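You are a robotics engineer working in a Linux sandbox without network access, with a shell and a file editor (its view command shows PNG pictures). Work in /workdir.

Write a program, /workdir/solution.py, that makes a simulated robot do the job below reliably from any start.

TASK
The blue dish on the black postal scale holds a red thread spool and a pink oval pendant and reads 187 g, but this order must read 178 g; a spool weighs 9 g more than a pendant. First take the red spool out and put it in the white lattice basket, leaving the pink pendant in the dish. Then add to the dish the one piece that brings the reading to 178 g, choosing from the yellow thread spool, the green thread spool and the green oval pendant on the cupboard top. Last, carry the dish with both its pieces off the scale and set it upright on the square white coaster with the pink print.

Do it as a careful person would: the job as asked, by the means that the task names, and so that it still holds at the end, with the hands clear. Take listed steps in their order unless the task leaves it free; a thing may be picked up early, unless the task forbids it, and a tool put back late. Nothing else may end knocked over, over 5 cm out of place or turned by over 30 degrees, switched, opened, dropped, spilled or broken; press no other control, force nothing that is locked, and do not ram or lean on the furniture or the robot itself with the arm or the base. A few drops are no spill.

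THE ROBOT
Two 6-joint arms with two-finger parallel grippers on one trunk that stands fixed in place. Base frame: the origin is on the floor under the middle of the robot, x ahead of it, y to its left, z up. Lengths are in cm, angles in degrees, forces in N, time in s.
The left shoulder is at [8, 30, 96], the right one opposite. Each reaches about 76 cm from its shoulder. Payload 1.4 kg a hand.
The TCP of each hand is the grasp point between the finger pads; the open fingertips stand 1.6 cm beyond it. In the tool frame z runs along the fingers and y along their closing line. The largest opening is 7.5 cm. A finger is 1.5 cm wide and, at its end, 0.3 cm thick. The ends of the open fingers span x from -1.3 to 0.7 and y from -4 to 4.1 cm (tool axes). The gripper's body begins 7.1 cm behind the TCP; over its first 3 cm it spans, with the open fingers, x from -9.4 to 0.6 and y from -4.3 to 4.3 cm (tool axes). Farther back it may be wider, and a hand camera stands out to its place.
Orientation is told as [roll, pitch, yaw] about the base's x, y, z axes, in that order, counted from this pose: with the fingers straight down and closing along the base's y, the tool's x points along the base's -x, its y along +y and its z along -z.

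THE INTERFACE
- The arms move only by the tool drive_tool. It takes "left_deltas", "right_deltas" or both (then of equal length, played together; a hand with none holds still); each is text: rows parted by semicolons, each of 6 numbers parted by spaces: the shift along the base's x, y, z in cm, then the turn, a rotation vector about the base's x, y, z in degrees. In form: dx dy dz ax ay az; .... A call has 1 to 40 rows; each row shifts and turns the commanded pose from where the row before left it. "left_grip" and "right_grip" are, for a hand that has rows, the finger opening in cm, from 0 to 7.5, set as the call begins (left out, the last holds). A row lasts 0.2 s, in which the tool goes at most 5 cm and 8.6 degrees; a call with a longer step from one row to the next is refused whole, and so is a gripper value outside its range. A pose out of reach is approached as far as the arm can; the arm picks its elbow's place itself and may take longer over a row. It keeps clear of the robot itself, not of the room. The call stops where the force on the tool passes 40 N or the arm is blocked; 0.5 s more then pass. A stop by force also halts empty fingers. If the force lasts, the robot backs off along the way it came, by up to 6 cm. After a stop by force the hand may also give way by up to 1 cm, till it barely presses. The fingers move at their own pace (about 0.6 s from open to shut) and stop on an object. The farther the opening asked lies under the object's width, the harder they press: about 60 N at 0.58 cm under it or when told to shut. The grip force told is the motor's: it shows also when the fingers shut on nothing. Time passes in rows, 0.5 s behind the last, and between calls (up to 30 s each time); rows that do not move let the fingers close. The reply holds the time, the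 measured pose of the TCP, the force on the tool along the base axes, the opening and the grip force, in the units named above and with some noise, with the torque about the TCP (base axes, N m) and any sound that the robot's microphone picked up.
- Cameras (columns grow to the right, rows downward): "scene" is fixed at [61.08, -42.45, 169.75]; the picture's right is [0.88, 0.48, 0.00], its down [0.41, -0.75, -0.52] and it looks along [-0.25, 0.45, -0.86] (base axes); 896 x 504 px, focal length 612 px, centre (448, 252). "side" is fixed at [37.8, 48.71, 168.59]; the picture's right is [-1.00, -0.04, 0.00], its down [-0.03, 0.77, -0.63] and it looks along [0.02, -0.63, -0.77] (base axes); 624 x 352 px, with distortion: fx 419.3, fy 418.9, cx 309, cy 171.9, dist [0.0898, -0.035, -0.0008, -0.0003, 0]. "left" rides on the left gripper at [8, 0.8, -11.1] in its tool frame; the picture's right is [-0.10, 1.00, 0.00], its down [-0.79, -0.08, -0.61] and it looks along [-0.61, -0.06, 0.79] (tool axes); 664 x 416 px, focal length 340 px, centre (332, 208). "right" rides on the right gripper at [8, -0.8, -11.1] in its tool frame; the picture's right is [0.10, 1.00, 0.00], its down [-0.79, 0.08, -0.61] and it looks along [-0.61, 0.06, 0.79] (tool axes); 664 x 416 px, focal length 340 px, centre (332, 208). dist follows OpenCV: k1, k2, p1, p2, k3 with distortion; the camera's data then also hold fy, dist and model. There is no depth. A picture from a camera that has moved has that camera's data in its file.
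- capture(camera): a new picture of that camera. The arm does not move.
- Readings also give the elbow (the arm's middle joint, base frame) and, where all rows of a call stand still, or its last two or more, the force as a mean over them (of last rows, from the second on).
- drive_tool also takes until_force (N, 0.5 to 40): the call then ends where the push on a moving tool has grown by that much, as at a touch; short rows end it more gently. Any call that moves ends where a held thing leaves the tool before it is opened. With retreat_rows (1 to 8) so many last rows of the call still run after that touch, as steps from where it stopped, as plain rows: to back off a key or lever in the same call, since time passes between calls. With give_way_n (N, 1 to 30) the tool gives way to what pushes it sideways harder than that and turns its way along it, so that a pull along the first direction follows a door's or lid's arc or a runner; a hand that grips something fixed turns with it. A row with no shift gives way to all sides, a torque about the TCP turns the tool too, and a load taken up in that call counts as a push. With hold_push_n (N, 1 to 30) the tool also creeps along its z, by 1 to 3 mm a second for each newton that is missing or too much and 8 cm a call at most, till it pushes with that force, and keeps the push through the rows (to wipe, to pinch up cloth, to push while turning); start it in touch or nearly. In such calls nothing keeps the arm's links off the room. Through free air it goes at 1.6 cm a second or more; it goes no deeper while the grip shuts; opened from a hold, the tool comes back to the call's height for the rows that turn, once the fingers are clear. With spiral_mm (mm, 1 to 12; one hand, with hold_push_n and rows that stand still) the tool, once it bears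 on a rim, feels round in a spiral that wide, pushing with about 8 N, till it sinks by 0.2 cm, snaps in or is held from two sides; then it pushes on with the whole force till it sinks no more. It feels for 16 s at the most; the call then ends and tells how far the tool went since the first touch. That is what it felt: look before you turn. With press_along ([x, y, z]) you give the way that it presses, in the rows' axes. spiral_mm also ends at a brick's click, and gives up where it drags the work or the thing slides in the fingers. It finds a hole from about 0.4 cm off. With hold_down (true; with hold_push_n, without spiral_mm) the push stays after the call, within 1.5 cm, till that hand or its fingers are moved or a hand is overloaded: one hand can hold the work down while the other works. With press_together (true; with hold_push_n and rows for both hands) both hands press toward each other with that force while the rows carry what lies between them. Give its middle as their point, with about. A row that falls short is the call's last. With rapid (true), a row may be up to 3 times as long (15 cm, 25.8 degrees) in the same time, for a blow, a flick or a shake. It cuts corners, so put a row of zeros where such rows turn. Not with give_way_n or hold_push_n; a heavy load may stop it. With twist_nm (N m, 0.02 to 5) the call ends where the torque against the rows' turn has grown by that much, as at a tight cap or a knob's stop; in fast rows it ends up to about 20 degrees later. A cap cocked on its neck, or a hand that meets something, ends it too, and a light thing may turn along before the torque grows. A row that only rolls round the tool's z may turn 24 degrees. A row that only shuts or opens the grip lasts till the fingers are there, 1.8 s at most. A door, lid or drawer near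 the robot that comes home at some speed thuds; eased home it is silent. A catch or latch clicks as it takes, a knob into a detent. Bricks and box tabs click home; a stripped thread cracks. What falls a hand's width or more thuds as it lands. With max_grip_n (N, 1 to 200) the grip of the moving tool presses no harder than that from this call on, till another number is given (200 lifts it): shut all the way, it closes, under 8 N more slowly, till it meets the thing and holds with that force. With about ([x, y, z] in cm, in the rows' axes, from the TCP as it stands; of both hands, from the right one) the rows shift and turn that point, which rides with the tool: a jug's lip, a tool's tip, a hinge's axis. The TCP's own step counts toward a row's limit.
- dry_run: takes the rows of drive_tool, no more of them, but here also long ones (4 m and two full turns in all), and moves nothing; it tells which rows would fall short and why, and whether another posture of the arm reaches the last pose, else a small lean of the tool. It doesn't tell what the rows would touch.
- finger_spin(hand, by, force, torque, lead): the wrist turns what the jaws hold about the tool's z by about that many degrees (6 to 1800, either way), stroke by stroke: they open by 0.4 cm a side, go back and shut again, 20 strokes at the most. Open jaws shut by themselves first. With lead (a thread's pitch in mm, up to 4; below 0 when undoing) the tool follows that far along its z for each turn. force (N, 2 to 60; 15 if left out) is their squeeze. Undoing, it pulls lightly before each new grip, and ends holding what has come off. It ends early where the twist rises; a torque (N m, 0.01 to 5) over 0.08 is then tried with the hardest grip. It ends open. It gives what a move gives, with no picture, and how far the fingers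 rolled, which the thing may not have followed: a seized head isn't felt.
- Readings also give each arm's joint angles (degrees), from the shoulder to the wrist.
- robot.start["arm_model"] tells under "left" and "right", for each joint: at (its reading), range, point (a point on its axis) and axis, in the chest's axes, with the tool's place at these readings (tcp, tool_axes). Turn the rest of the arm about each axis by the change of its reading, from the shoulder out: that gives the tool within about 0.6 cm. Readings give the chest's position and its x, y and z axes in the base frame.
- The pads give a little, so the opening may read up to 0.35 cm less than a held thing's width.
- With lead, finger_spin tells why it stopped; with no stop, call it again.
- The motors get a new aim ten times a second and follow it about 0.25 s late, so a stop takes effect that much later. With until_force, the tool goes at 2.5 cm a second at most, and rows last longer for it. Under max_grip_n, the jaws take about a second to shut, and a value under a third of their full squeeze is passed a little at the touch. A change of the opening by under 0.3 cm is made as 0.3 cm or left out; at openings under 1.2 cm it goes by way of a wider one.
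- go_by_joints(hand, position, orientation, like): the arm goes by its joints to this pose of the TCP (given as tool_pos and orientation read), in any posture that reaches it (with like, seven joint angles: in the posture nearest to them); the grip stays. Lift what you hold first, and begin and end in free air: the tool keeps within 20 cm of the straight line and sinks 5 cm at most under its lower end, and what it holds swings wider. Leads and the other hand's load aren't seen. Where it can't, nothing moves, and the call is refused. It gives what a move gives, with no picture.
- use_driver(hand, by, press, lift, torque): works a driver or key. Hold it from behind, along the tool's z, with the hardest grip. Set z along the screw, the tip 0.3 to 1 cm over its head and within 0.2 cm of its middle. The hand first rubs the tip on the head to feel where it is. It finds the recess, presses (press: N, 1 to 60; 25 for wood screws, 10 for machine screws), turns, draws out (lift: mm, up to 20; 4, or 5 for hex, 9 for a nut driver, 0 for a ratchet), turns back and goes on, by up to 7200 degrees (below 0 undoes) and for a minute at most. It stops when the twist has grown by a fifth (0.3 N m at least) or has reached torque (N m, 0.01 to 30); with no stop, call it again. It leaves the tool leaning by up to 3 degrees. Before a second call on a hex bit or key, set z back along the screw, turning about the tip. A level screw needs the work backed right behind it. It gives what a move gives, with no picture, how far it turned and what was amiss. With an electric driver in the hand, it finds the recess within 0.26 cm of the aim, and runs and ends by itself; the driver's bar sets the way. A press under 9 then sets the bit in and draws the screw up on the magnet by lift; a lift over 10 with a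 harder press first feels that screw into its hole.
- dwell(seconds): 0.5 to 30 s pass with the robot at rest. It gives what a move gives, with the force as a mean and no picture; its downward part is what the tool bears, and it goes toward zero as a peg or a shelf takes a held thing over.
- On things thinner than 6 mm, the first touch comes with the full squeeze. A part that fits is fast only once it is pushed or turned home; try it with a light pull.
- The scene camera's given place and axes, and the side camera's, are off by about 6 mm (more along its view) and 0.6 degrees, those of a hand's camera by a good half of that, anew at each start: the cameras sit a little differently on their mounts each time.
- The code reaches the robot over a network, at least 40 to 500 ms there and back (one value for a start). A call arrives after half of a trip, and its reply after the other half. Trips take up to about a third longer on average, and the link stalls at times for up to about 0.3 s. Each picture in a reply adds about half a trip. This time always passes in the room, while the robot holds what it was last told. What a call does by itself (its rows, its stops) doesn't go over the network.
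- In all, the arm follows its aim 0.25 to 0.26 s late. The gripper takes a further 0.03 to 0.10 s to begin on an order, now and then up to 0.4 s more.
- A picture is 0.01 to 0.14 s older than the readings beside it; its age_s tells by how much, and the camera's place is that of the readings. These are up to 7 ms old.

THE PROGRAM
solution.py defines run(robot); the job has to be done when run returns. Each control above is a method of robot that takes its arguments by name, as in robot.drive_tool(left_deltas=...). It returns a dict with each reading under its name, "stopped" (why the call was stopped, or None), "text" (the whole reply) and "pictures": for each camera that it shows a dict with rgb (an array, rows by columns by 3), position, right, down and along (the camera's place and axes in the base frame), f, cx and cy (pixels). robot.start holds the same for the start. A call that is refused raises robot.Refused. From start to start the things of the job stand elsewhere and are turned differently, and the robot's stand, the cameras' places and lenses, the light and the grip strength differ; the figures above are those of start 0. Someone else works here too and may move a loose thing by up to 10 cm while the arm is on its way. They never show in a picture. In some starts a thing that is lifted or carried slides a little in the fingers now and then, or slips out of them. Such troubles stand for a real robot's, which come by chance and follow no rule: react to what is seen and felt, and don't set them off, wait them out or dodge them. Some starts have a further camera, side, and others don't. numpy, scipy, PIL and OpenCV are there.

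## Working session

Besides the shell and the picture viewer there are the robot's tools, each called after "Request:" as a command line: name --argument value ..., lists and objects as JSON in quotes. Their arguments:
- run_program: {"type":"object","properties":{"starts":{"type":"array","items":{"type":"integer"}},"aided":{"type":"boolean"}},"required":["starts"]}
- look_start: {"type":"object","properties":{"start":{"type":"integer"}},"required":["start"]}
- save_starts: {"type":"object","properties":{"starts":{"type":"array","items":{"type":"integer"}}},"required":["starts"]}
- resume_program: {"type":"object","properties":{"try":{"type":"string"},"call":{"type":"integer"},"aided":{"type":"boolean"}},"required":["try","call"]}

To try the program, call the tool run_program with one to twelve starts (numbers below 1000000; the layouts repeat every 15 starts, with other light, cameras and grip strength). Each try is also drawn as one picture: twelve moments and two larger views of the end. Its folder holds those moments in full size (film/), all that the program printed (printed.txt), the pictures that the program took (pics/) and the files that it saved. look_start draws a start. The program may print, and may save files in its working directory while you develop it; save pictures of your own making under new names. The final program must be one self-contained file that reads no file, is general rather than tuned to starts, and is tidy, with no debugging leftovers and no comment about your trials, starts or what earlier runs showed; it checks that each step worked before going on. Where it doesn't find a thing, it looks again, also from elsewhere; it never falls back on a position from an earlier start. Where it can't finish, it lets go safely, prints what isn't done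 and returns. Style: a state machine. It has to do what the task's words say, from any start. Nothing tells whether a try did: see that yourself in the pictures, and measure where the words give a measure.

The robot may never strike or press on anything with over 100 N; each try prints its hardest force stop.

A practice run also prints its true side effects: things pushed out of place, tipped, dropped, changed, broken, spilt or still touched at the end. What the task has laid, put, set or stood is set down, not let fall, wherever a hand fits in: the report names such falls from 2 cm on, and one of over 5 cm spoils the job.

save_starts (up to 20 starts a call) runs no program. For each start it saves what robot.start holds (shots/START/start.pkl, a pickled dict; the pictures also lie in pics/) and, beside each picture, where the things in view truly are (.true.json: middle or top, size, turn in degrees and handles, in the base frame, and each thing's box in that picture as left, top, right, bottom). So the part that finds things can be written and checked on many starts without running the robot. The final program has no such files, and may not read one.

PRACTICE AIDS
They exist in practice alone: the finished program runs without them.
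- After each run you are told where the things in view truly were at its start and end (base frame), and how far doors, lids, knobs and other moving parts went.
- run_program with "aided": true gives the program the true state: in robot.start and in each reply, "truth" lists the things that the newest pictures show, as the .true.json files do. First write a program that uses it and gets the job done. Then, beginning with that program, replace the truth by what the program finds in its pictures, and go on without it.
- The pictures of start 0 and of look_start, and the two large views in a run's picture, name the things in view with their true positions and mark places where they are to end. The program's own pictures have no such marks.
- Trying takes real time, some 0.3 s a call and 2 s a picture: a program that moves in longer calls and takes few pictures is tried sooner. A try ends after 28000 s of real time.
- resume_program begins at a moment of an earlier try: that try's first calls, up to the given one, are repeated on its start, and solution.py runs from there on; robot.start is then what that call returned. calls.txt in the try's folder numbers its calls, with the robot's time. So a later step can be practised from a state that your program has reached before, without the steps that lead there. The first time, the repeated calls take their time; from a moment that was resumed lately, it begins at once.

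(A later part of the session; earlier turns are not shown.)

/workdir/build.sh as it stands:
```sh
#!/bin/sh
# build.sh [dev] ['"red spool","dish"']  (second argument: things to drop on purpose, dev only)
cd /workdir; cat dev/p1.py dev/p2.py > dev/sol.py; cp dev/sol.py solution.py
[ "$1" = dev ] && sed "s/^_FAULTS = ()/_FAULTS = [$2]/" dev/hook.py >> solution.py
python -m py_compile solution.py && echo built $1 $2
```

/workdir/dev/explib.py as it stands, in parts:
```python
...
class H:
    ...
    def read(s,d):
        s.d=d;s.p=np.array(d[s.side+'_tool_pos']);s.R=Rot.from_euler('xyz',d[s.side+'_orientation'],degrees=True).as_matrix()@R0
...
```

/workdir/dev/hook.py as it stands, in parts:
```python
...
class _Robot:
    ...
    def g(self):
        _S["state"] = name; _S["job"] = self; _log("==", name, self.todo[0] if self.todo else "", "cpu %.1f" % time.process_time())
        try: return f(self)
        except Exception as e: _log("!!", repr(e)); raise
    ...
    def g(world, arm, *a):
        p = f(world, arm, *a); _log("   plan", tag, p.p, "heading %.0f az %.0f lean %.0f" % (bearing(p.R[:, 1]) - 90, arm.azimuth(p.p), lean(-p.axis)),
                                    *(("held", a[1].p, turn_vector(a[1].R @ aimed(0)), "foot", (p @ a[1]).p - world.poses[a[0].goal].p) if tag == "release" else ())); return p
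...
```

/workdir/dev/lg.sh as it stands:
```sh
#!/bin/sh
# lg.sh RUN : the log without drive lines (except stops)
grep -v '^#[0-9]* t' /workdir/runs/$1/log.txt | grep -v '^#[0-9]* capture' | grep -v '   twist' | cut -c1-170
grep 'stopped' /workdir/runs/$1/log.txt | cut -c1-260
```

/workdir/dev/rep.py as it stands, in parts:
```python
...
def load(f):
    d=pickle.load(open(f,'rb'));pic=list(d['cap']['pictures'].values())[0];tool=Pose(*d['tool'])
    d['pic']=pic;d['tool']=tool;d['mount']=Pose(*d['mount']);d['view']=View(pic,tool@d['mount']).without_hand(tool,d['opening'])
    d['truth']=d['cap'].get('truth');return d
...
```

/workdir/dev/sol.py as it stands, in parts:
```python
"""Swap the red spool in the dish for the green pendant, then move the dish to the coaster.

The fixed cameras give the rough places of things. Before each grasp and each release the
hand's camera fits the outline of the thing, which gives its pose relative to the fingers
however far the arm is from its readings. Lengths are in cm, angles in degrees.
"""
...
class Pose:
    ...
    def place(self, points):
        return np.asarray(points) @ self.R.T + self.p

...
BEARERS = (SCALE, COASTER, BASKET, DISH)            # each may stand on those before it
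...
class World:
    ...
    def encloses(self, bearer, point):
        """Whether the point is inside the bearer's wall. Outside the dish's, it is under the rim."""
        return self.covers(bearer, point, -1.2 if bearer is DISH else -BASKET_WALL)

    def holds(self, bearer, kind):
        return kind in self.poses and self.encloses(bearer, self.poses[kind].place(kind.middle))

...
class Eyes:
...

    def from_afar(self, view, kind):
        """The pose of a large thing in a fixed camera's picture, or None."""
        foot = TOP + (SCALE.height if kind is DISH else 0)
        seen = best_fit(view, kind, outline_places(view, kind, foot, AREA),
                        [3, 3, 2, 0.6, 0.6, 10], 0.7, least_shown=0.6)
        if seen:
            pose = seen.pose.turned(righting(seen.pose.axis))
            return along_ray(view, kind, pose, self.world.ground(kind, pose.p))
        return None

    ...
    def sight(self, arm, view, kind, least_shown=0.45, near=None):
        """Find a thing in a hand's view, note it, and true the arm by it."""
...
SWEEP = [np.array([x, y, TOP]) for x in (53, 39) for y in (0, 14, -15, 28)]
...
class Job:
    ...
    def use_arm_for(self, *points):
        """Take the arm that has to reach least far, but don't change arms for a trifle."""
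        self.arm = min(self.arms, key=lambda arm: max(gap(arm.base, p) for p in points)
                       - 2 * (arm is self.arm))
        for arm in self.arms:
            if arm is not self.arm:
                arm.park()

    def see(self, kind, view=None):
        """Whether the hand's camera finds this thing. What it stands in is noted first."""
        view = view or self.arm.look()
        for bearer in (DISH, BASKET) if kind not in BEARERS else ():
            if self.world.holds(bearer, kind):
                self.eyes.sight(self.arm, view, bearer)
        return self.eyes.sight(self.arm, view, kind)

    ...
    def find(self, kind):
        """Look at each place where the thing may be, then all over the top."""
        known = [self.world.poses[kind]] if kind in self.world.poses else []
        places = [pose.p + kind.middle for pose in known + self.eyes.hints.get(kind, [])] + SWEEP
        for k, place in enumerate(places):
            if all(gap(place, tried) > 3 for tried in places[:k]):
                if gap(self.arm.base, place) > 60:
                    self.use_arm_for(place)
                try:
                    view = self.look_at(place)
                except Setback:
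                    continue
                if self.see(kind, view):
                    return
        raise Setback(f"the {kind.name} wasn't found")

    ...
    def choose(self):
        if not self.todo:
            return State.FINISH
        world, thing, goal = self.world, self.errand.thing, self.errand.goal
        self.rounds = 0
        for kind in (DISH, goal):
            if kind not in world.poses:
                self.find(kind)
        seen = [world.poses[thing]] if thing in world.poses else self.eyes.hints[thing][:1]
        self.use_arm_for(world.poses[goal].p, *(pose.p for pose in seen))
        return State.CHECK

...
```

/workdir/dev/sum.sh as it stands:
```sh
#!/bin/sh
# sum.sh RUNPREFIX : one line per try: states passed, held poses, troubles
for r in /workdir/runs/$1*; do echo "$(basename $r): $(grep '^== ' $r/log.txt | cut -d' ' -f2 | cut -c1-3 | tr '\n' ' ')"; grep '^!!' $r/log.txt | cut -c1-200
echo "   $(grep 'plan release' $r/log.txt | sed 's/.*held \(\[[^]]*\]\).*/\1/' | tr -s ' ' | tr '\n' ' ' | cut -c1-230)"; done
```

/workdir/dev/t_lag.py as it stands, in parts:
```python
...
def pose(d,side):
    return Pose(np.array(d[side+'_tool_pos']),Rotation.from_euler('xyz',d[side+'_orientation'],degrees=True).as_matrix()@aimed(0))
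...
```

View /tmp/m.png

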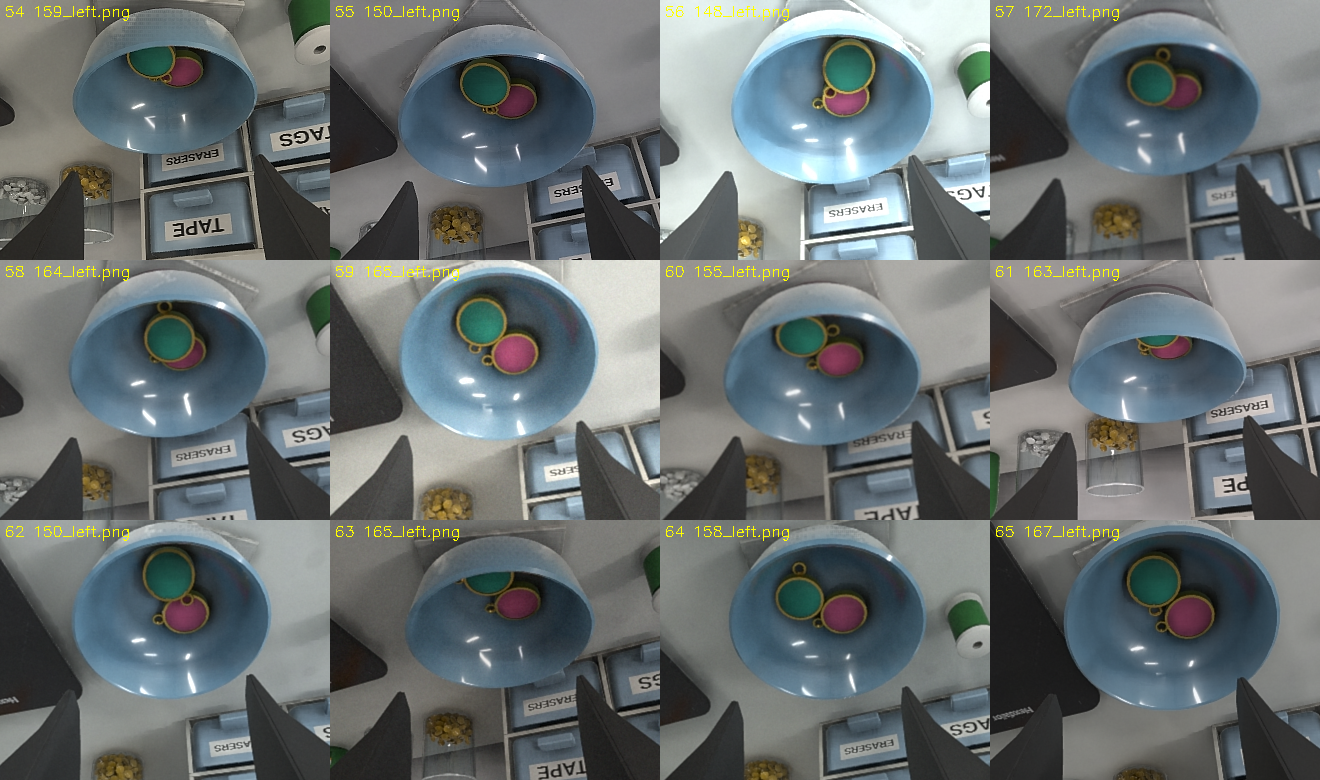

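```bash
cd /workdir && rm -f /tmp/m.png && python - <<'E'
import glob,cv2,json,numpy as np
shift={54:(5,-5),55:(0,0),56:(0,0),57:(0,0),58:(0,0),59:(-5,5),60:(0,0),61:(5,0),62:(0,5),63:(5,-5),64:(0,-5),65:(-5,5)}
rows=[]
for s in range(54,66):
    c=np.array([42.2+shift[s][0],-0.5+shift[s][1],86.85]); row=[]
    for f in sorted(glob.glob(f'runs/023_start{s}/pics/*.png'),key=lambda p:p.split('/')[-1]):
        if 'side' in f or 'scene' in f: continue
        j=json.load(open(f[:-3]+'json')); R=np.array([j['right'],j['down'],j['along']])
        pts=c+np.array([[2.5,5,0],[2.5,-5,0],[-2.5,-5,0],[-2.5,5,0]]); q=(pts-j['position'])@R.T
        if (q[:,2]<3).any() or q[:,2].mean()>36: continue
        uv=q[:,:2]/q[:,2:]*j['f']+[j['cx'],j['cy']]
        m=uv.mean(0)
        if not(20<m[0]<644 and 5<m[1]<400): continue
        H=cv2.getPerspectiveTransform(uv.astype('f4'),np.array([[0,0],[120,0],[120,60],[0,60]],'f4'))
        im=cv2.warpPerspective(cv2.imread(f),H,(120,72)); im[60:]=0
        cv2.putText(im,f'{s} '+f.split('/')[-1][:5],(2,70),0,0.38,(0,255,255),1); row.append(im)
    row=row[-12:]; row+= [np.zeros((72,120,3),'u1')]*(12-len(row)); rows.append(np.hstack(row))
cv2.imwrite('/tmp/m.png',np.vstack(rows))
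E
```

```text
(no output)
```

View /tmp/m.png

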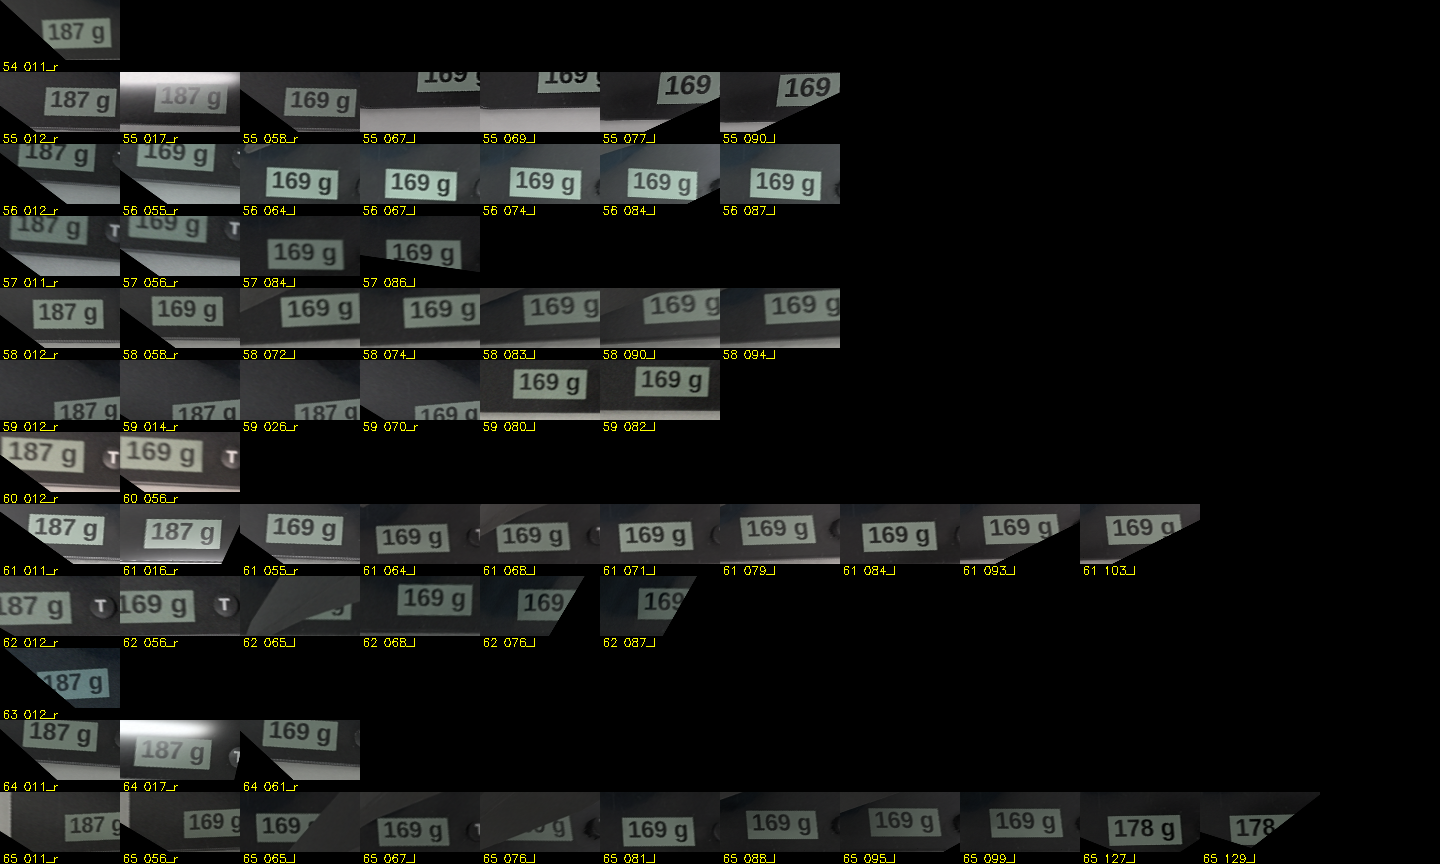

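View /workdir/runs/023_start59/pics/017_right.png

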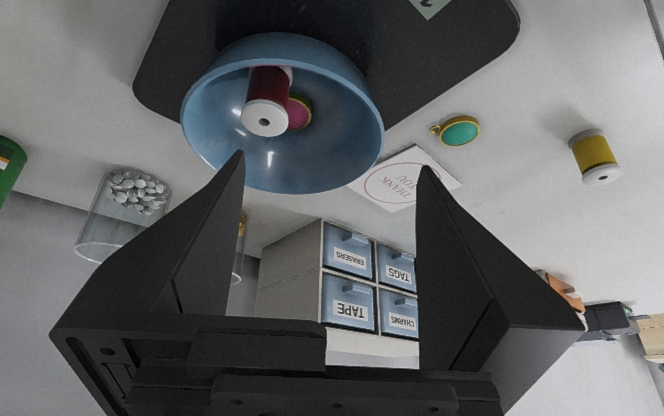

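```bash
cd /workdir && cp solution.py dev/final_023.py && ./build.sh dev
```

```text
built dev
```

Request:
run_program --starts '[59]' --aided true

```text
start 59: the program ran to its end; ended at 216 s after 136 calls; force stops 0; side effects: none; picture: runs/024_start59/film.png
truly, at the start (base frame, cm): thread spool middle [47.2, 2.2, 89.3], turned -94.0 degrees; white basket middle [42.0, -16.0, 88.0], turned -90.0 degrees; green resin pendant middle [43.3, 18.0, 85.4], turned -53.0 degrees; blue bead dish middle [47.6, 4.0, 89.3], turned -90.0 degrees; pink inked coaster middle [51.7, 21.5, 85.2], turned -95.0 degrees; thread spool middle [36.0, 28.0, 87.1], turned -90.0 degrees; thread spool middle [54.0, 36.0, 87.1], turned -90.0 degrees; pink paper tape middle [42.8, -18.5, 86.0], turned -141.0 degrees; purple paper tape middle [40.8, -12.7, 86.8], turned -141.0 degrees; postal scale middle [45.8, 4.0, 85.9], turned -90.0 degrees; pink resin pendant middle [49.1, 4.3, 87.6], turned -87.0 degrees; desk lamp middle [53.9, -34.0, 107.8], turned -90.0 degrees; sponge middle [60.0, -20.0, 86.6]; erasers drawer middle [71.2, 25.7, 87.4], slid to 0.0 (shut 0.0, open 11.0); desk lamp switch middle [61.1, -38.7, 87.2], slid to -0.0 (shut 0.0, open 0.2); tags drawer middle [71.2, 36.0, 87.4], slid to 0.0 (shut 0.0, open 11.0)
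truly, at the end (base frame, cm): thread spool middle [44.3, -14.7, 87.4], turned -125.0 degrees; white basket middle [42.0, -16.0, 88.0], turned -90.0 degrees; green resin pendant middle [50.5, 20.7, 86.1], turned -34.0 degrees; blue bead dish middle [51.7, 21.6, 87.9], turned -90.0 degrees; pink inked coaster middle [51.7, 21.5, 85.2], turned -95.0 degrees; thread spool middle [36.0, 28.0, 87.1], turned -90.0 degrees; pink paper tape middle [42.8, -18.5, 86.0], turned -141.0 degrees; purple paper tape middle [40.8, -12.7, 86.8], turned -141.0 degrees; thread spool middle [54.0, 36.0, 87.1], turned -90.0 degrees; pink resin pendant middle [53.2, 22.0, 86.1], turned -86.0 degrees; postal scale tare button middle [37.2, -1.5, 86.9], slid to -0.0 (shut 0.0, open 0.2); desk lamp middle [53.9, -34.0, 107.8], turned -90.0 degrees; sponge middle [60.0, -20.0, 86.6]; desk lamp switch middle [61.1, -38.7, 87.2], slid to -0.0 (shut 0.0, open 0.2); postal scale middle [45.8, 4.0, 85.9], turned -90.0 degrees; resin lamp start key middle [56.8, 66.0, 94.0], slid to -0.0 (shut 0.0, open 0.2)
truly, parts that move: erasers drawer slides from 0 (shut) to 110 (open) mm: 0 at the start, 0 to 0 on the way, 0 at the end; desk lamp switch slides from 0 (shut) to 2 (open) mm: -0 at the start, -0 to -0 on the way, -0 at the end; tags drawer slides from 0 (shut) to 110 (open) mm: 0 at the start, 0 to 0 on the way, 0 at the end; tape drawer slides from 0 (shut) to 110 (open) mm: 0 at the start, 0 to 0 on the way, 0 at the end; charms drawer slides from 0 (shut) to 110 (open) mm: 0 at the start, 0 to 0 on the way, 0 at the end; resin lamp start key slides from 0 (shut) to 2 (open) mm: -0 at the start, -0 to -0 on the way, -0 at the end; postal scale tare button slides from 0 (shut) to 2 (open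) mm: -0 at the start, -0 to -0 on the way, -0 at the end; glue remover spray trigger turns from 0 (shut) to 20 (open) degrees: -0 at the start, -0 to -0 on the way, -0 at the end
APPROACH: the right arm doesn't reach there
```

```bash
cd /workdir && ./build.sh && sh dev/lg.sh 024_start59 | head -50
```

```text
built
== survey the red spool in the basket cpu 0.4
   fit scale [44.2  4.  83.8] lean 0.6 share 0.84 shown 1.00 err [-1.6   0.01 -1.2 ] true tilt 0
   fit coaster [50.38 21.53 84.02] lean 0.2 share 1.00 shown 1.00 err [-1.32  0.03 -0.98] true tilt 0
   fit basket [ 40.4  -13.86  85.01] lean 0.6 share 1.00 shown 1.00 err [-1.59  2.11  0.01] true tilt 0
   fit dish [46.18  5.   86.4 ] lean 0.8 share 0.99 shown 1.00 err [-1.43  0.97 -0.35] true tilt 0
== choose the red spool in the basket cpu 1.1
== check the red spool in the basket cpu 1.1
   fit basket [ 41.93 -16.74  85.09] lean 0.9 share 0.93 shown 0.92 err [-0.06 -0.7   0.09] true tilt 0
   fit basket [ 41.6  -16.64  85.06] lean 2.5 share 0.99 shown 0.97 err [-0.27 -0.61  0.06] true tilt 0
   fit purple tape [ 40.91 -13.33  84.93] lean 0.6 share 1.00 shown 1.00 err [ 0.12 -0.62 -0.37] true tilt 0
   fit pink tape [ 43.33 -19.01  84.96] lean 0.3 share 1.00 shown 1.00 err [ 0.53 -0.51 -0.29] true tilt 0
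== search the red spool in the basket cpu 1.5
   fit red spool [47.73  1.51 87.05] lean 1.0 share 0.82 shown 0.78 err [ 0.5  -0.67 -0.11] true tilt 0
== approach the red spool in the basket cpu 1.6
!! Setback("the right arm doesn't reach there")
== recover the red spool in the basket cpu 1.6
== survey the red spool in the basket cpu 1.6
   fit scale [44.2   4.   83.81] lean 0.6 share 0.84 shown 1.00 err [-1.6   0.01 -1.19] true tilt 0
   fit coaster [50.38 21.52 84.01] lean 0.1 share 1.00 shown 1.00 err [-1.32  0.01 -0.99] true tilt 0
   fit basket [ 40.42 -13.76  85.08] lean 0.6 share 1.00 shown 1.00 err [-1.56  2.22  0.08] true tilt 0
   fit dish [46.19  5.08 86.46] lean 0.8 share 0.99 shown 1.00 err [-1.41  1.04 -0.29] true tilt 0
== choose the red spool in the basket cpu 2.2
== check the red spool in the basket cpu 2.2
   fit basket [ 42.39 -16.26  84.99] lean 2.3 share 0.95 shown 0.96 err [ 0.27 -0.27 -0.02] true tilt 0
   fit purple tape [ 40.6  -13.18  85.02] lean 0.4 share 0.69 shown 1.00 err [-0.19 -0.48 -0.28] true tilt 0
   fit pink tape [ 43.06 -18.82  84.89] lean 1.1 share 1.00 shown 1.00 err [ 0.28 -0.32 -0.36] true tilt 0
== search the red spool in the basket cpu 2.5
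   fit dish [47.54  3.19 86.26] lean 2.2 share 0.97 shown 1.00 err [-0.01 -0.73 -0.5 ] true tilt 0
   fit red spool [47.39  1.61 87.33] lean 0.2 share 0.87 shown 0.86 err [ 0.18 -0.6   0.18] true tilt 0
== approach the red spool in the basket cpu 2.6
   plan grasp [46.98  1.29 91.4 ] heading 37 az 37 lean 32
   fit dish [48.04  3.4  86.6 ] lean 0.7 share 0.93 shown 0.90 err [ 0.42 -0.58 -0.15] true tilt 0
   fit red spool [47.48  1.52 87.3 ] lean 0.5 share 0.82 shown 0.77 err [ 0.28 -0.7   0.15] true tilt 0
   NOFIT pink pendant 3 [48.9   2.61 86.98] share 0.31 shown 0.67
   NOFIT pink pendant 3 [49.52  3.01 86.35] share 0.40 shown 0.67
   plan grasp [47.07  1.19 91.38] heading 37 az 37 lean 32
== take the red spool in the basket cpu 3.0
   lowered, off [ 0.01 -0.01  0.08] 0.3deg
   fit dish [48.2   3.34 86.78] lean 0.4 share 0.88 shown 0.86 err [ 0.59 -0.66  0.03] true tilt 0
   fit red spool [47.67  1.31 87.32] lean 0.5 share 0.84 shown 0.77 err [ 0.48 -0.9   0.17] true tilt 0
   lowered, off [0.06 0.05 0.14] 0.2deg
   fit dish [48.3   3.44 86.81] lean 0.2 share 0.86 shown 0.71 err [ 0.69 -0.55  0.06] true tilt 0
   fit red spool [47.89  1.39 87.23] lean 1.2 share 0.77 shown 0.59 err [ 0.66 -0.84  0.08] true tilt 0
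   fit red spool [47.98  1.5  90.01] lean 0.2 share 0.69 shown 0.89 err [ 0.67 -0.7   0.06] true tilt 0
== carry the red spool in the basket cpu 3.3
   plan release [ 43.45 -15.14  89.48] heading 7 az 22 lean 32 held [1.59 0.02 3.93] [10.29 30.49 35.88] foot [2.3 1.3 0.3]
   fit red spool [ 43.38 -15.41  92.85] lean 0.7 share 0.82 shown 0.89 err [ 0.41 -0.7  -0.1 ] true tilt 1
   fit basket [ 42.29 -16.58  84.92] lean 0.9 share 1.00 shown 0.54 err [ 0.34 -0.58 -0.08] true tilt 0
   fit purple tape [ 40.87 -13.52  85.24] lean 0.0 share 1.00 shown 0.50 err [ 0.07 -0.82 -0.06] true tilt 0
   fit pink tape [ 43.07 -19.21  85.31] lean 0.0 share 1.00 shown 0.44 err [ 0.27 -0.71  0.06] true tilt 0
```

```bash
cd /workdir && cp dev/p1.py dev/p1_023.py && cp dev/p2.py dev/p2_023.py && python - <<'E'
def rep(path, a, b):
    s=open(path).read(); assert s.count(a)==1,(a,s.count(a)); open(path,'w').write(s.replace(a,b))
rep('dev/p2.py','''    def from_afar(self, view, kind):''','''    def likely(self, kind):
        """The poses at which a thing may be, the likeliest first."""
        known = [self.world.poses[kind]] if kind in self.world.poses else []
        return known + self.hints.get(kind, [])

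    def from_afar(self, view, kind):''')
rep('dev/p2.py','''        for bearer in (DISH, BASKET) if kind not in BEARERS else ():
            if self.world.holds(bearer, kind):
                self.eyes.sight(self.arm, view, bearer)
''','''        middles = [pose.place(kind.middle) for pose in self.eyes.likely(kind)[:1]]
        for bearer in (DISH, BASKET) if kind not in BEARERS else ():
            if any(self.world.encloses(bearer, middle) for middle in middles):
                self.eyes.sight(self.arm, view, bearer)
''')
rep('dev/p2.py','''        known = [self.world.poses[kind]] if kind in self.world.poses else []
        places = [pose.p + kind.middle for pose in known + self.eyes.hints.get(kind, [])] + SWEEP
''','''        places = [pose.p + kind.middle for pose in self.eyes.likely(kind)] + SWEEP
''')
rep('dev/p2.py','''        seen = [world.poses[thing]] if thing in world.poses else self.eyes.hints[thing][:1]
        self.use_arm_for(world.poses[goal].p, *(pose.p for pose in seen))
''','''        self.use_arm_for(world.poses[goal].p, *(pose.p for pose in self.eyes.likely(thing)[:1]))
''')
rep('dev/p1.py','''then move the dish to the coaster.

''','''then move the dish to the coaster.

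A pendant weighs 9 g less than a spool, so that swap brings the reading from 187 g to 178 g.

''')
E
./build.sh dev; diff dev/final_023.py dev/sol.py
```

```text
built dev
2a3,4
> A pendant weighs 9 g less than a spool, so that swap brings the reading from 187 g to 178 g.
> 
958a961,965
>     def likely(self, kind):
>         """The poses at which a thing may be, the likeliest first."""
>         known = [self.world.poses[kind]] if kind in self.world.poses else []
>         return known + self.hints.get(kind, [])
> 
1299a1307
>         middles = [pose.place(kind.middle) for pose in self.eyes.likely(kind)[:1]]
1301c1309
<             if self.world.holds(bearer, kind):
---
>             if any(self.world.encloses(bearer, middle) for middle in middles):
1311,1312c1319
<         known = [self.world.poses[kind]] if kind in self.world.poses else []
<         places = [pose.p + kind.middle for pose in known + self.eyes.hints.get(kind, [])] + SWEEP
---
>         places = [pose.p + kind.middle for pose in self.eyes.likely(kind)] + SWEEP
1387,1388c1394
<         seen = [world.poses[thing]] if thing in world.poses else self.eyes.hints[thing][:1]
<         self.use_arm_for(world.poses[goal].p, *(pose.p for pose in seen))
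---
>         self.use_arm_for(world.poses[goal].p, *(pose.p for pose in self.eyes.likely(thing)[:1]))
```

Request:
run_program --starts '[59,29,44]' --aided true

```text
start 59: the program ran to its end; ended at 203 s after 130 calls; force stops 0; side effects: none; picture: runs/025_start59/film.png
truly, at the start (base frame, cm): thread spool middle [47.2, 2.2, 89.3], turned -94.0 degrees; white basket middle [42.0, -16.0, 88.0], turned -90.0 degrees; green resin pendant middle [43.3, 18.0, 85.4], turned -53.0 degrees; blue bead dish middle [47.6, 4.0, 89.3], turned -90.0 degrees; pink inked coaster middle [51.7, 21.5, 85.2], turned -95.0 degrees; thread spool middle [36.0, 28.0, 87.1], turned -90.0 degrees; thread spool middle [54.0, 36.0, 87.1], turned -90.0 degrees; pink paper tape middle [42.8, -18.5, 86.0], turned -141.0 degrees; purple paper tape middle [40.8, -12.7, 86.8], turned -141.0 degrees; postal scale middle [45.8, 4.0, 85.9], turned -90.0 degrees; pink resin pendant middle [49.1, 4.3, 87.6], turned -87.0 degrees; desk lamp middle [53.9, -34.0, 107.8], turned -90.0 degrees; sponge middle [60.0, -20.0, 86.6]; erasers drawer middle [71.2, 25.7, 87.4], slid to 0.0 (shut 0.0, open 11.0); desk lamp switch middle [61.1, -38.7, 87.2], slid to -0.0 (shut 0.0, open 0.2); tags drawer middle [71.2, 36.0, 87.4], slid to 0.0 (shut 0.0, open 11.0)
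truly, at the end (base frame, cm): thread spool middle [44.4, -14.7, 87.4], turned -125.0 degrees; white basket middle [42.0, -16.0, 88.0], turned -90.0 degrees; green resin pendant middle [50.9, 20.6, 86.1], turned -28.0 degrees; blue bead dish middle [52.0, 21.6, 87.9], turned -89.0 degrees; pink inked coaster middle [51.7, 21.5, 85.2], turned -95.0 degrees; thread spool middle [36.0, 28.0, 87.1], turned -90.0 degrees; pink paper tape middle [42.8, -18.5, 86.0], turned -141.0 degrees; purple paper tape middle [40.8, -12.7, 86.8], turned -141.0 degrees; thread spool middle [54.0, 36.0, 87.1], turned -90.0 degrees; postal scale tare button middle [37.2, -1.5, 86.9], slid to -0.0 (shut 0.0, open 0.2); pink resin pendant middle [53.5, 21.9, 86.1], turned -82.0 degrees; desk lamp middle [53.9, -34.0, 107.8], turned -90.0 degrees; sponge middle [60.0, -20.0, 86.6]; desk lamp switch middle [61.1, -38.7, 87.2], slid to -0.0 (shut 0.0, open 0.2); postal scale middle [45.8, 4.0, 85.9], turned -90.0 degrees; resin lamp start key middle [56.8, 66.0, 94.0], slid to -0.0 (shut 0.0, open 0.2)
truly, parts that move: erasers drawer slides from 0 (shut) to 110 (open) mm: 0 at the start, 0 to 0 on the way, 0 at the end; desk lamp switch slides from 0 (shut) to 2 (open) mm: -0 at the start, -0 to -0 on the way, -0 at the end; tags drawer slides from 0 (shut) to 110 (open) mm: 0 at the start, 0 to 0 on the way, 0 at the end; tape drawer slides from 0 (shut) to 110 (open) mm: 0 at the start, 0 to 0 on the way, 0 at the end; charms drawer slides from 0 (shut) to 110 (open) mm: 0 at the start, 0 to 0 on the way, 0 at the end; resin lamp start key slides from 0 (shut) to 2 (open) mm: -0 at the start, -0 to -0 on the way, -0 at the end; postal scale tare button slides from 0 (shut) to 2 (open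) mm: -0 at the start, -0 to -0 on the way, -0 at the end; glue remover spray trigger turns from 0 (shut) to 20 (open) degrees: -0 at the start, -0 to -0 on the way, -0 at the end

start 29: the program ran to its end; ended at 164 s after 131 calls; force stops 0; side effects: none; picture: runs/025_start29/film.png
truly, at the start (base frame, cm): thread spool middle [47.2, 2.2, 89.3], turned -94.0 degrees; white basket middle [42.0, -16.0, 88.0], turned -90.0 degrees; green resin pendant middle [43.3, 18.0, 85.4], turned -53.0 degrees; blue bead dish middle [47.6, 4.0, 89.3], turned -90.0 degrees; pink inked coaster middle [51.7, 21.5, 85.2], turned -95.0 degrees; thread spool middle [36.0, 28.0, 87.1], turned -90.0 degrees; thread spool middle [54.0, 36.0, 87.1], turned -90.0 degrees; pink paper tape middle [42.8, -18.5, 86.0], turned -141.0 degrees; purple paper tape middle [40.8, -12.7, 86.8], turned -141.0 degrees; postal scale middle [45.8, 4.0, 85.9], turned -90.0 degrees; pink resin pendant middle [49.1, 4.3, 87.6], turned -87.0 degrees; postal scale tare button middle [37.2, -1.5, 86.9], slid to -0.0 (shut 0.0, open 0.2); desk lamp middle [53.9, -34.0, 107.8], turned -90.0 degrees; sponge middle [60.0, -20.0, 86.6]; erasers drawer middle [71.2, 25.7, 87.4], slid to 0.0 (shut 0.0, open 11.0); desk lamp switch middle [61.1, -38.7, 87.2], slid to -0.0 (shut 0.0, open 0.2)
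truly, at the end (base frame, cm): thread spool middle [44.6, -14.6, 87.4], turned -125.0 degrees; white basket middle [42.3, -15.9, 88.0], turned -90.0 degrees; green resin pendant middle [50.4, 21.5, 86.5], turned -43.0 degrees; blue bead dish middle [51.7, 21.6, 87.9], turned -89.0 degrees; pink inked coaster middle [51.7, 21.5, 85.2], turned -95.0 degrees; thread spool middle [36.0, 28.0, 87.1], turned -90.0 degrees; pink paper tape middle [43.1, -18.4, 86.0], turned -141.0 degrees; purple paper tape middle [41.2, -12.6, 86.8], turned -141.0 degrees; thread spool middle [54.0, 36.0, 87.1], turned -90.0 degrees; pink resin pendant middle [53.3, 22.0, 86.1], turned -86.0 degrees; postal scale tare button middle [37.2, -1.5, 86.9], slid to -0.0 (shut 0.0, open 0.2); desk lamp middle [53.9, -34.0, 107.8], turned -90.0 degrees; sponge middle [60.0, -20.0, 86.6]; desk lamp switch middle [61.1, -38.7, 87.2], slid to -0.0 (shut 0.0, open 0.2); postal scale middle [45.8, 4.0, 85.9], turned -90.0 degrees; resin lamp start key middle [56.8, 66.0, 94.0], slid to -0.0 (shut 0.0, open 0.2)
truly, parts that move: postal scale tare button slides from 0 (shut) to 2 (open) mm: -0 at the start, -0 to -0 on the way, -0 at the end; erasers drawer slides from 0 (shut) to 110 (open) mm: 0 at the start, 0 to 0 on the way, 0 at the end; desk lamp switch slides from 0 (shut) to 2 (open) mm: -0 at the start, -0 to -0 on the way, -0 at the end; tags drawer slides from 0 (shut) to 110 (open) mm: 0 at the start, 0 to 0 on the way, 0 at the end; tape drawer slides from 0 (shut) to 110 (open) mm: 0 at the start, 0 to 0 on the way, 0 at the end; charms drawer slides from 0 (shut) to 110 (open) mm: 0 at the start, 0 to 0 on the way, 0 at the end; resin lamp start key slides from 0 (shut) to 2 (open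) mm: -0 at the start, -0 to -0 on the way, -0 at the end; glue remover spray trigger turns from 0 (shut) to 20 (open) degrees: -0 at the start, -0 to -0 on the way, -0 at the end

start 44: the program ran to its end; ended at 162 s after 130 calls; force stops 0; side effects: none; picture: runs/025_start44/film.png
truly, at the start (base frame, cm): thread spool middle [47.2, 2.2, 89.3], turned -94.0 degrees; white basket middle [42.0, -16.0, 88.0], turned -90.0 degrees; green resin pendant middle [43.3, 18.0, 85.4], turned -53.0 degrees; blue bead dish middle [47.6, 4.0, 89.3], turned -90.0 degrees; pink inked coaster middle [51.7, 21.5, 85.2], turned -95.0 degrees; thread spool middle [36.0, 28.0, 87.1], turned -90.0 degrees; thread spool middle [54.0, 36.0, 87.1], turned -90.0 degrees; pink paper tape middle [42.8, -18.5, 86.0], turned -141.0 degrees; purple paper tape middle [40.8, -12.7, 86.8], turned -141.0 degrees; postal scale middle [45.8, 4.0, 85.9], turned -90.0 degrees; pink resin pendant middle [49.1, 4.3, 87.6], turned -87.0 degrees; postal scale tare button middle [37.2, -1.5, 86.9], slid to -0.0 (shut 0.0, open 0.2); desk lamp middle [53.9, -34.0, 107.8], turned -90.0 degrees; sponge middle [60.0, -20.0, 86.6]; erasers drawer middle [71.2, 25.7, 87.4], slid to 0.0 (shut 0.0, open 11.0); tags drawer middle [71.2, 36.0, 87.4], slid to 0.0 (shut 0.0, open 11.0)
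truly, at the end (base frame, cm): thread spool middle [44.6, -14.8, 87.4], turned -125.0 degrees; white basket middle [42.4, -15.9, 88.0], turned -90.0 degrees; green resin pendant middle [51.1, 21.2, 86.5], turned -40.0 degrees; blue bead dish middle [52.1, 21.5, 87.9], turned -90.0 degrees; pink inked coaster middle [51.7, 21.5, 85.2], turned -95.0 degrees; thread spool middle [36.0, 28.0, 87.1], turned -90.0 degrees; pink paper tape middle [43.2, -18.4, 86.0], turned -141.0 degrees; purple paper tape middle [41.2, -12.6, 86.8], turned -141.0 degrees; thread spool middle [54.0, 36.0, 87.1], turned -90.0 degrees; postal scale tare button middle [37.2, -1.5, 86.9], slid to -0.0 (shut 0.0, open 0.2); desk lamp middle [53.9, -34.0, 107.8], turned -90.0 degrees; pink resin pendant middle [53.6, 21.9, 86.1], turned -85.0 degrees; sponge middle [60.0, -20.0, 86.6]; desk lamp switch middle [61.1, -38.7, 87.2], slid to -0.0 (shut 0.0, open 0.2); postal scale middle [45.8, 4.0, 85.9], turned -90.0 degrees; resin lamp start key middle [56.8, 66.0, 94.0], slid to -0.0 (shut 0.0, open 0.2)
truly, parts that move: postal scale tare button slides from 0 (shut) to 2 (open) mm: -0 at the start, -0 to -0 on the way, -0 at the end; erasers drawer slides from 0 (shut) to 110 (open) mm: 0 at the start, 0 to 0 on the way, 0 at the end; tags drawer slides from 0 (shut) to 110 (open) mm: 0 at the start, 0 to 0 on the way, 0 at the end; tape drawer slides from 0 (shut) to 110 (open) mm: 0 at the start, 0 to 0 on the way, 0 at the end; charms drawer slides from 0 (shut) to 110 (open) mm: 0 at the start, 0 to 0 on the way, 0 at the end; desk lamp switch slides from 0 (shut) to 2 (open) mm: -0 at the start, -0 to -0 on the way, -0 at the end; resin lamp start key slides from 0 (shut) to 2 (open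) mm: -0 at the start, -0 to -0 on the way, -0 at the end; glue remover spray trigger turns from 0 (shut) to 20 (open) degrees: -0 at the start, -0 to -0 on the way, -0 at the end
```

```bash
cd /workdir && ./build.sh && sh dev/sum.sh 025 && for s in 59 29 44; do sh dev/lg.sh 025_start$s | sed -n '/== search the red/,/== take the red/p' | head -14; done
```

```text
built
025_start29: sur cho che sea app tak car set che cho che sea app tak car set che cho che sea app tak car set che cho fin 
   [1.9 0.08 3.54] [1.88 0.06 3.57] [1.85 0.06 3.59] [ 0.08 -0.01 1.79] [ 0.08 -0. 1.79] [ 0.07 -0. 1.79] [ 0.86 -4.6 4.78] [ 0.85 -4.62 4.8 ] [ 0.86 -4.62 4.79] 
025_start44: sur cho che sea app tak car set che cho che sea app tak car set che cho che sea app tak car set che cho fin 
   [1.98 0.02 3.49] [1.94 0. 3.5 ] [1.93 0.01 3.51] [ 0.06 -0.01 1.78] [ 0.07 -0.01 1.78] [ 0.06 -0.01 1.78] [ 1. -4.68 5.08] [ 1.02 -4.56 4.94] [ 1.03 -4.55 4.93] 
025_start59: sur cho che sea app tak car set che cho che sea app tak car set che cho che sea app tak car set che cho fin 
   [ 1.64 -0.01 4.06] [ 1.58 -0.02 4.07] [ 1.54 -0.02 4.07] [ 0.21 -0. 1.78] [0.2 0. 1.78] [0.2 0. 1.79] [ 1.13 -4.61 5.04] [ 1.14 -4.57 4.97] [ 1.15 -4.54 4.94] 
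== search the red spool in the basket cpu 1.6
   fit dish [48.18  3.41 86.47] lean 1.2 share 0.98 shown 0.93 err [ 0.54 -0.55 -0.28] true tilt 0
   fit red spool [47.69  1.67 87.28] lean 0.6 share 0.79 shown 0.92 err [ 0.47 -0.53  0.13] true tilt 0
== approach the red spool in the basket cpu 1.8
   plan grasp [47.26  1.36 91.36] heading 37 az 37 lean 32
   fit dish [48.21  3.35 86.53] lean 0.9 share 0.95 shown 0.89 err [ 0.57 -0.63 -0.22] true tilt 0
   fit red spool [47.59  1.44 87.33] lean 0.5 share 0.84 shown 0.78 err [ 0.38 -0.78  0.18] true tilt 0
   NOFIT pink pendant 2 [48.24  5.54 87.11] share 0.18 shown 1.00
   NOFIT pink pendant 2 [48.89  5.19 86.82] share 0.21 shown 1.00
   plan grasp [47.18  1.12 91.41] heading 37 az 37 lean 32
== take the red spool in the basket cpu 2.2
== search the red spool in the basket cpu 1.6
   fit dish [48.02  3.4  86.44] lean 0.9 share 0.92 shown 0.98 err [ 0.4  -0.56 -0.31] true tilt 0
   fit red spool [47.57  1.68 87.3 ] lean 0.8 share 0.79 shown 0.89 err [ 0.34 -0.53  0.15] true tilt 0
== approach the red spool in the basket cpu 1.7
   plan grasp [47.14  1.36 91.37] heading 37 az 37 lean 32
   fit dish [48.33  3.44 86.51] lean 1.1 share 0.89 shown 0.89 err [ 0.69 -0.54 -0.24] true tilt 0
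   fit red spool [47.63  1.52 87.35] lean 0.9 share 0.81 shown 0.74 err [ 0.41 -0.71  0.2 ] true tilt 0
   NOFIT pink pendant 3 [48.57  5.5  87.08] share 0.24 shown 1.00
   NOFIT pink pendant 3 [49.03  4.42 87.02] share 0.33 shown 0.92
   plan grasp [47.2   1.19 91.42] heading 37 az 37 lean 32
== take the red spool in the basket cpu 2.2
== search the red spool in the basket cpu 1.4
   fit dish [48.15  3.41 86.31] lean 1.5 share 0.93 shown 1.00 err [ 0.5  -0.55 -0.45] true tilt 0
   fit red spool [47.49  1.62 87.32] lean 0.2 share 0.88 shown 0.82 err [ 0.28 -0.59  0.17] true tilt 0
== approach the red spool in the basket cpu 1.6
   plan grasp [47.08  1.3  91.39] heading 37 az 37 lean 32
   fit dish [48.18  3.5  86.64] lean 0.9 share 0.90 shown 0.91 err [ 0.55 -0.48 -0.11] true tilt 0
   fit red spool [47.6   1.59 87.27] lean 0.7 share 0.85 shown 0.74 err [ 0.39 -0.64  0.12] true tilt 0
   NOFIT pink pendant 3 [49.25  4.25 87.33] share 0.40 shown 0.97
   NOFIT pink pendant 3 [49.64  4.71 86.86] share 0.38 shown 0.96
   plan grasp [47.19  1.25 91.35] heading 37 az 37 lean 32
== take the red spool in the basket cpu 2.0
```

```bash
cd /workdir; cmp solution.py dev/sol.py && grep -c "DEV HOOK" solution.py; awk 'length>110' solution.py | wc -l; md5sum solution.py
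```

```text
0
0
5b82d80bb2626f912502c2e8cdf64df3  solution.py
```

Request:
run_program --starts '[53]' --aided false

```text
start 53: the simulator could not run this start; take another
```

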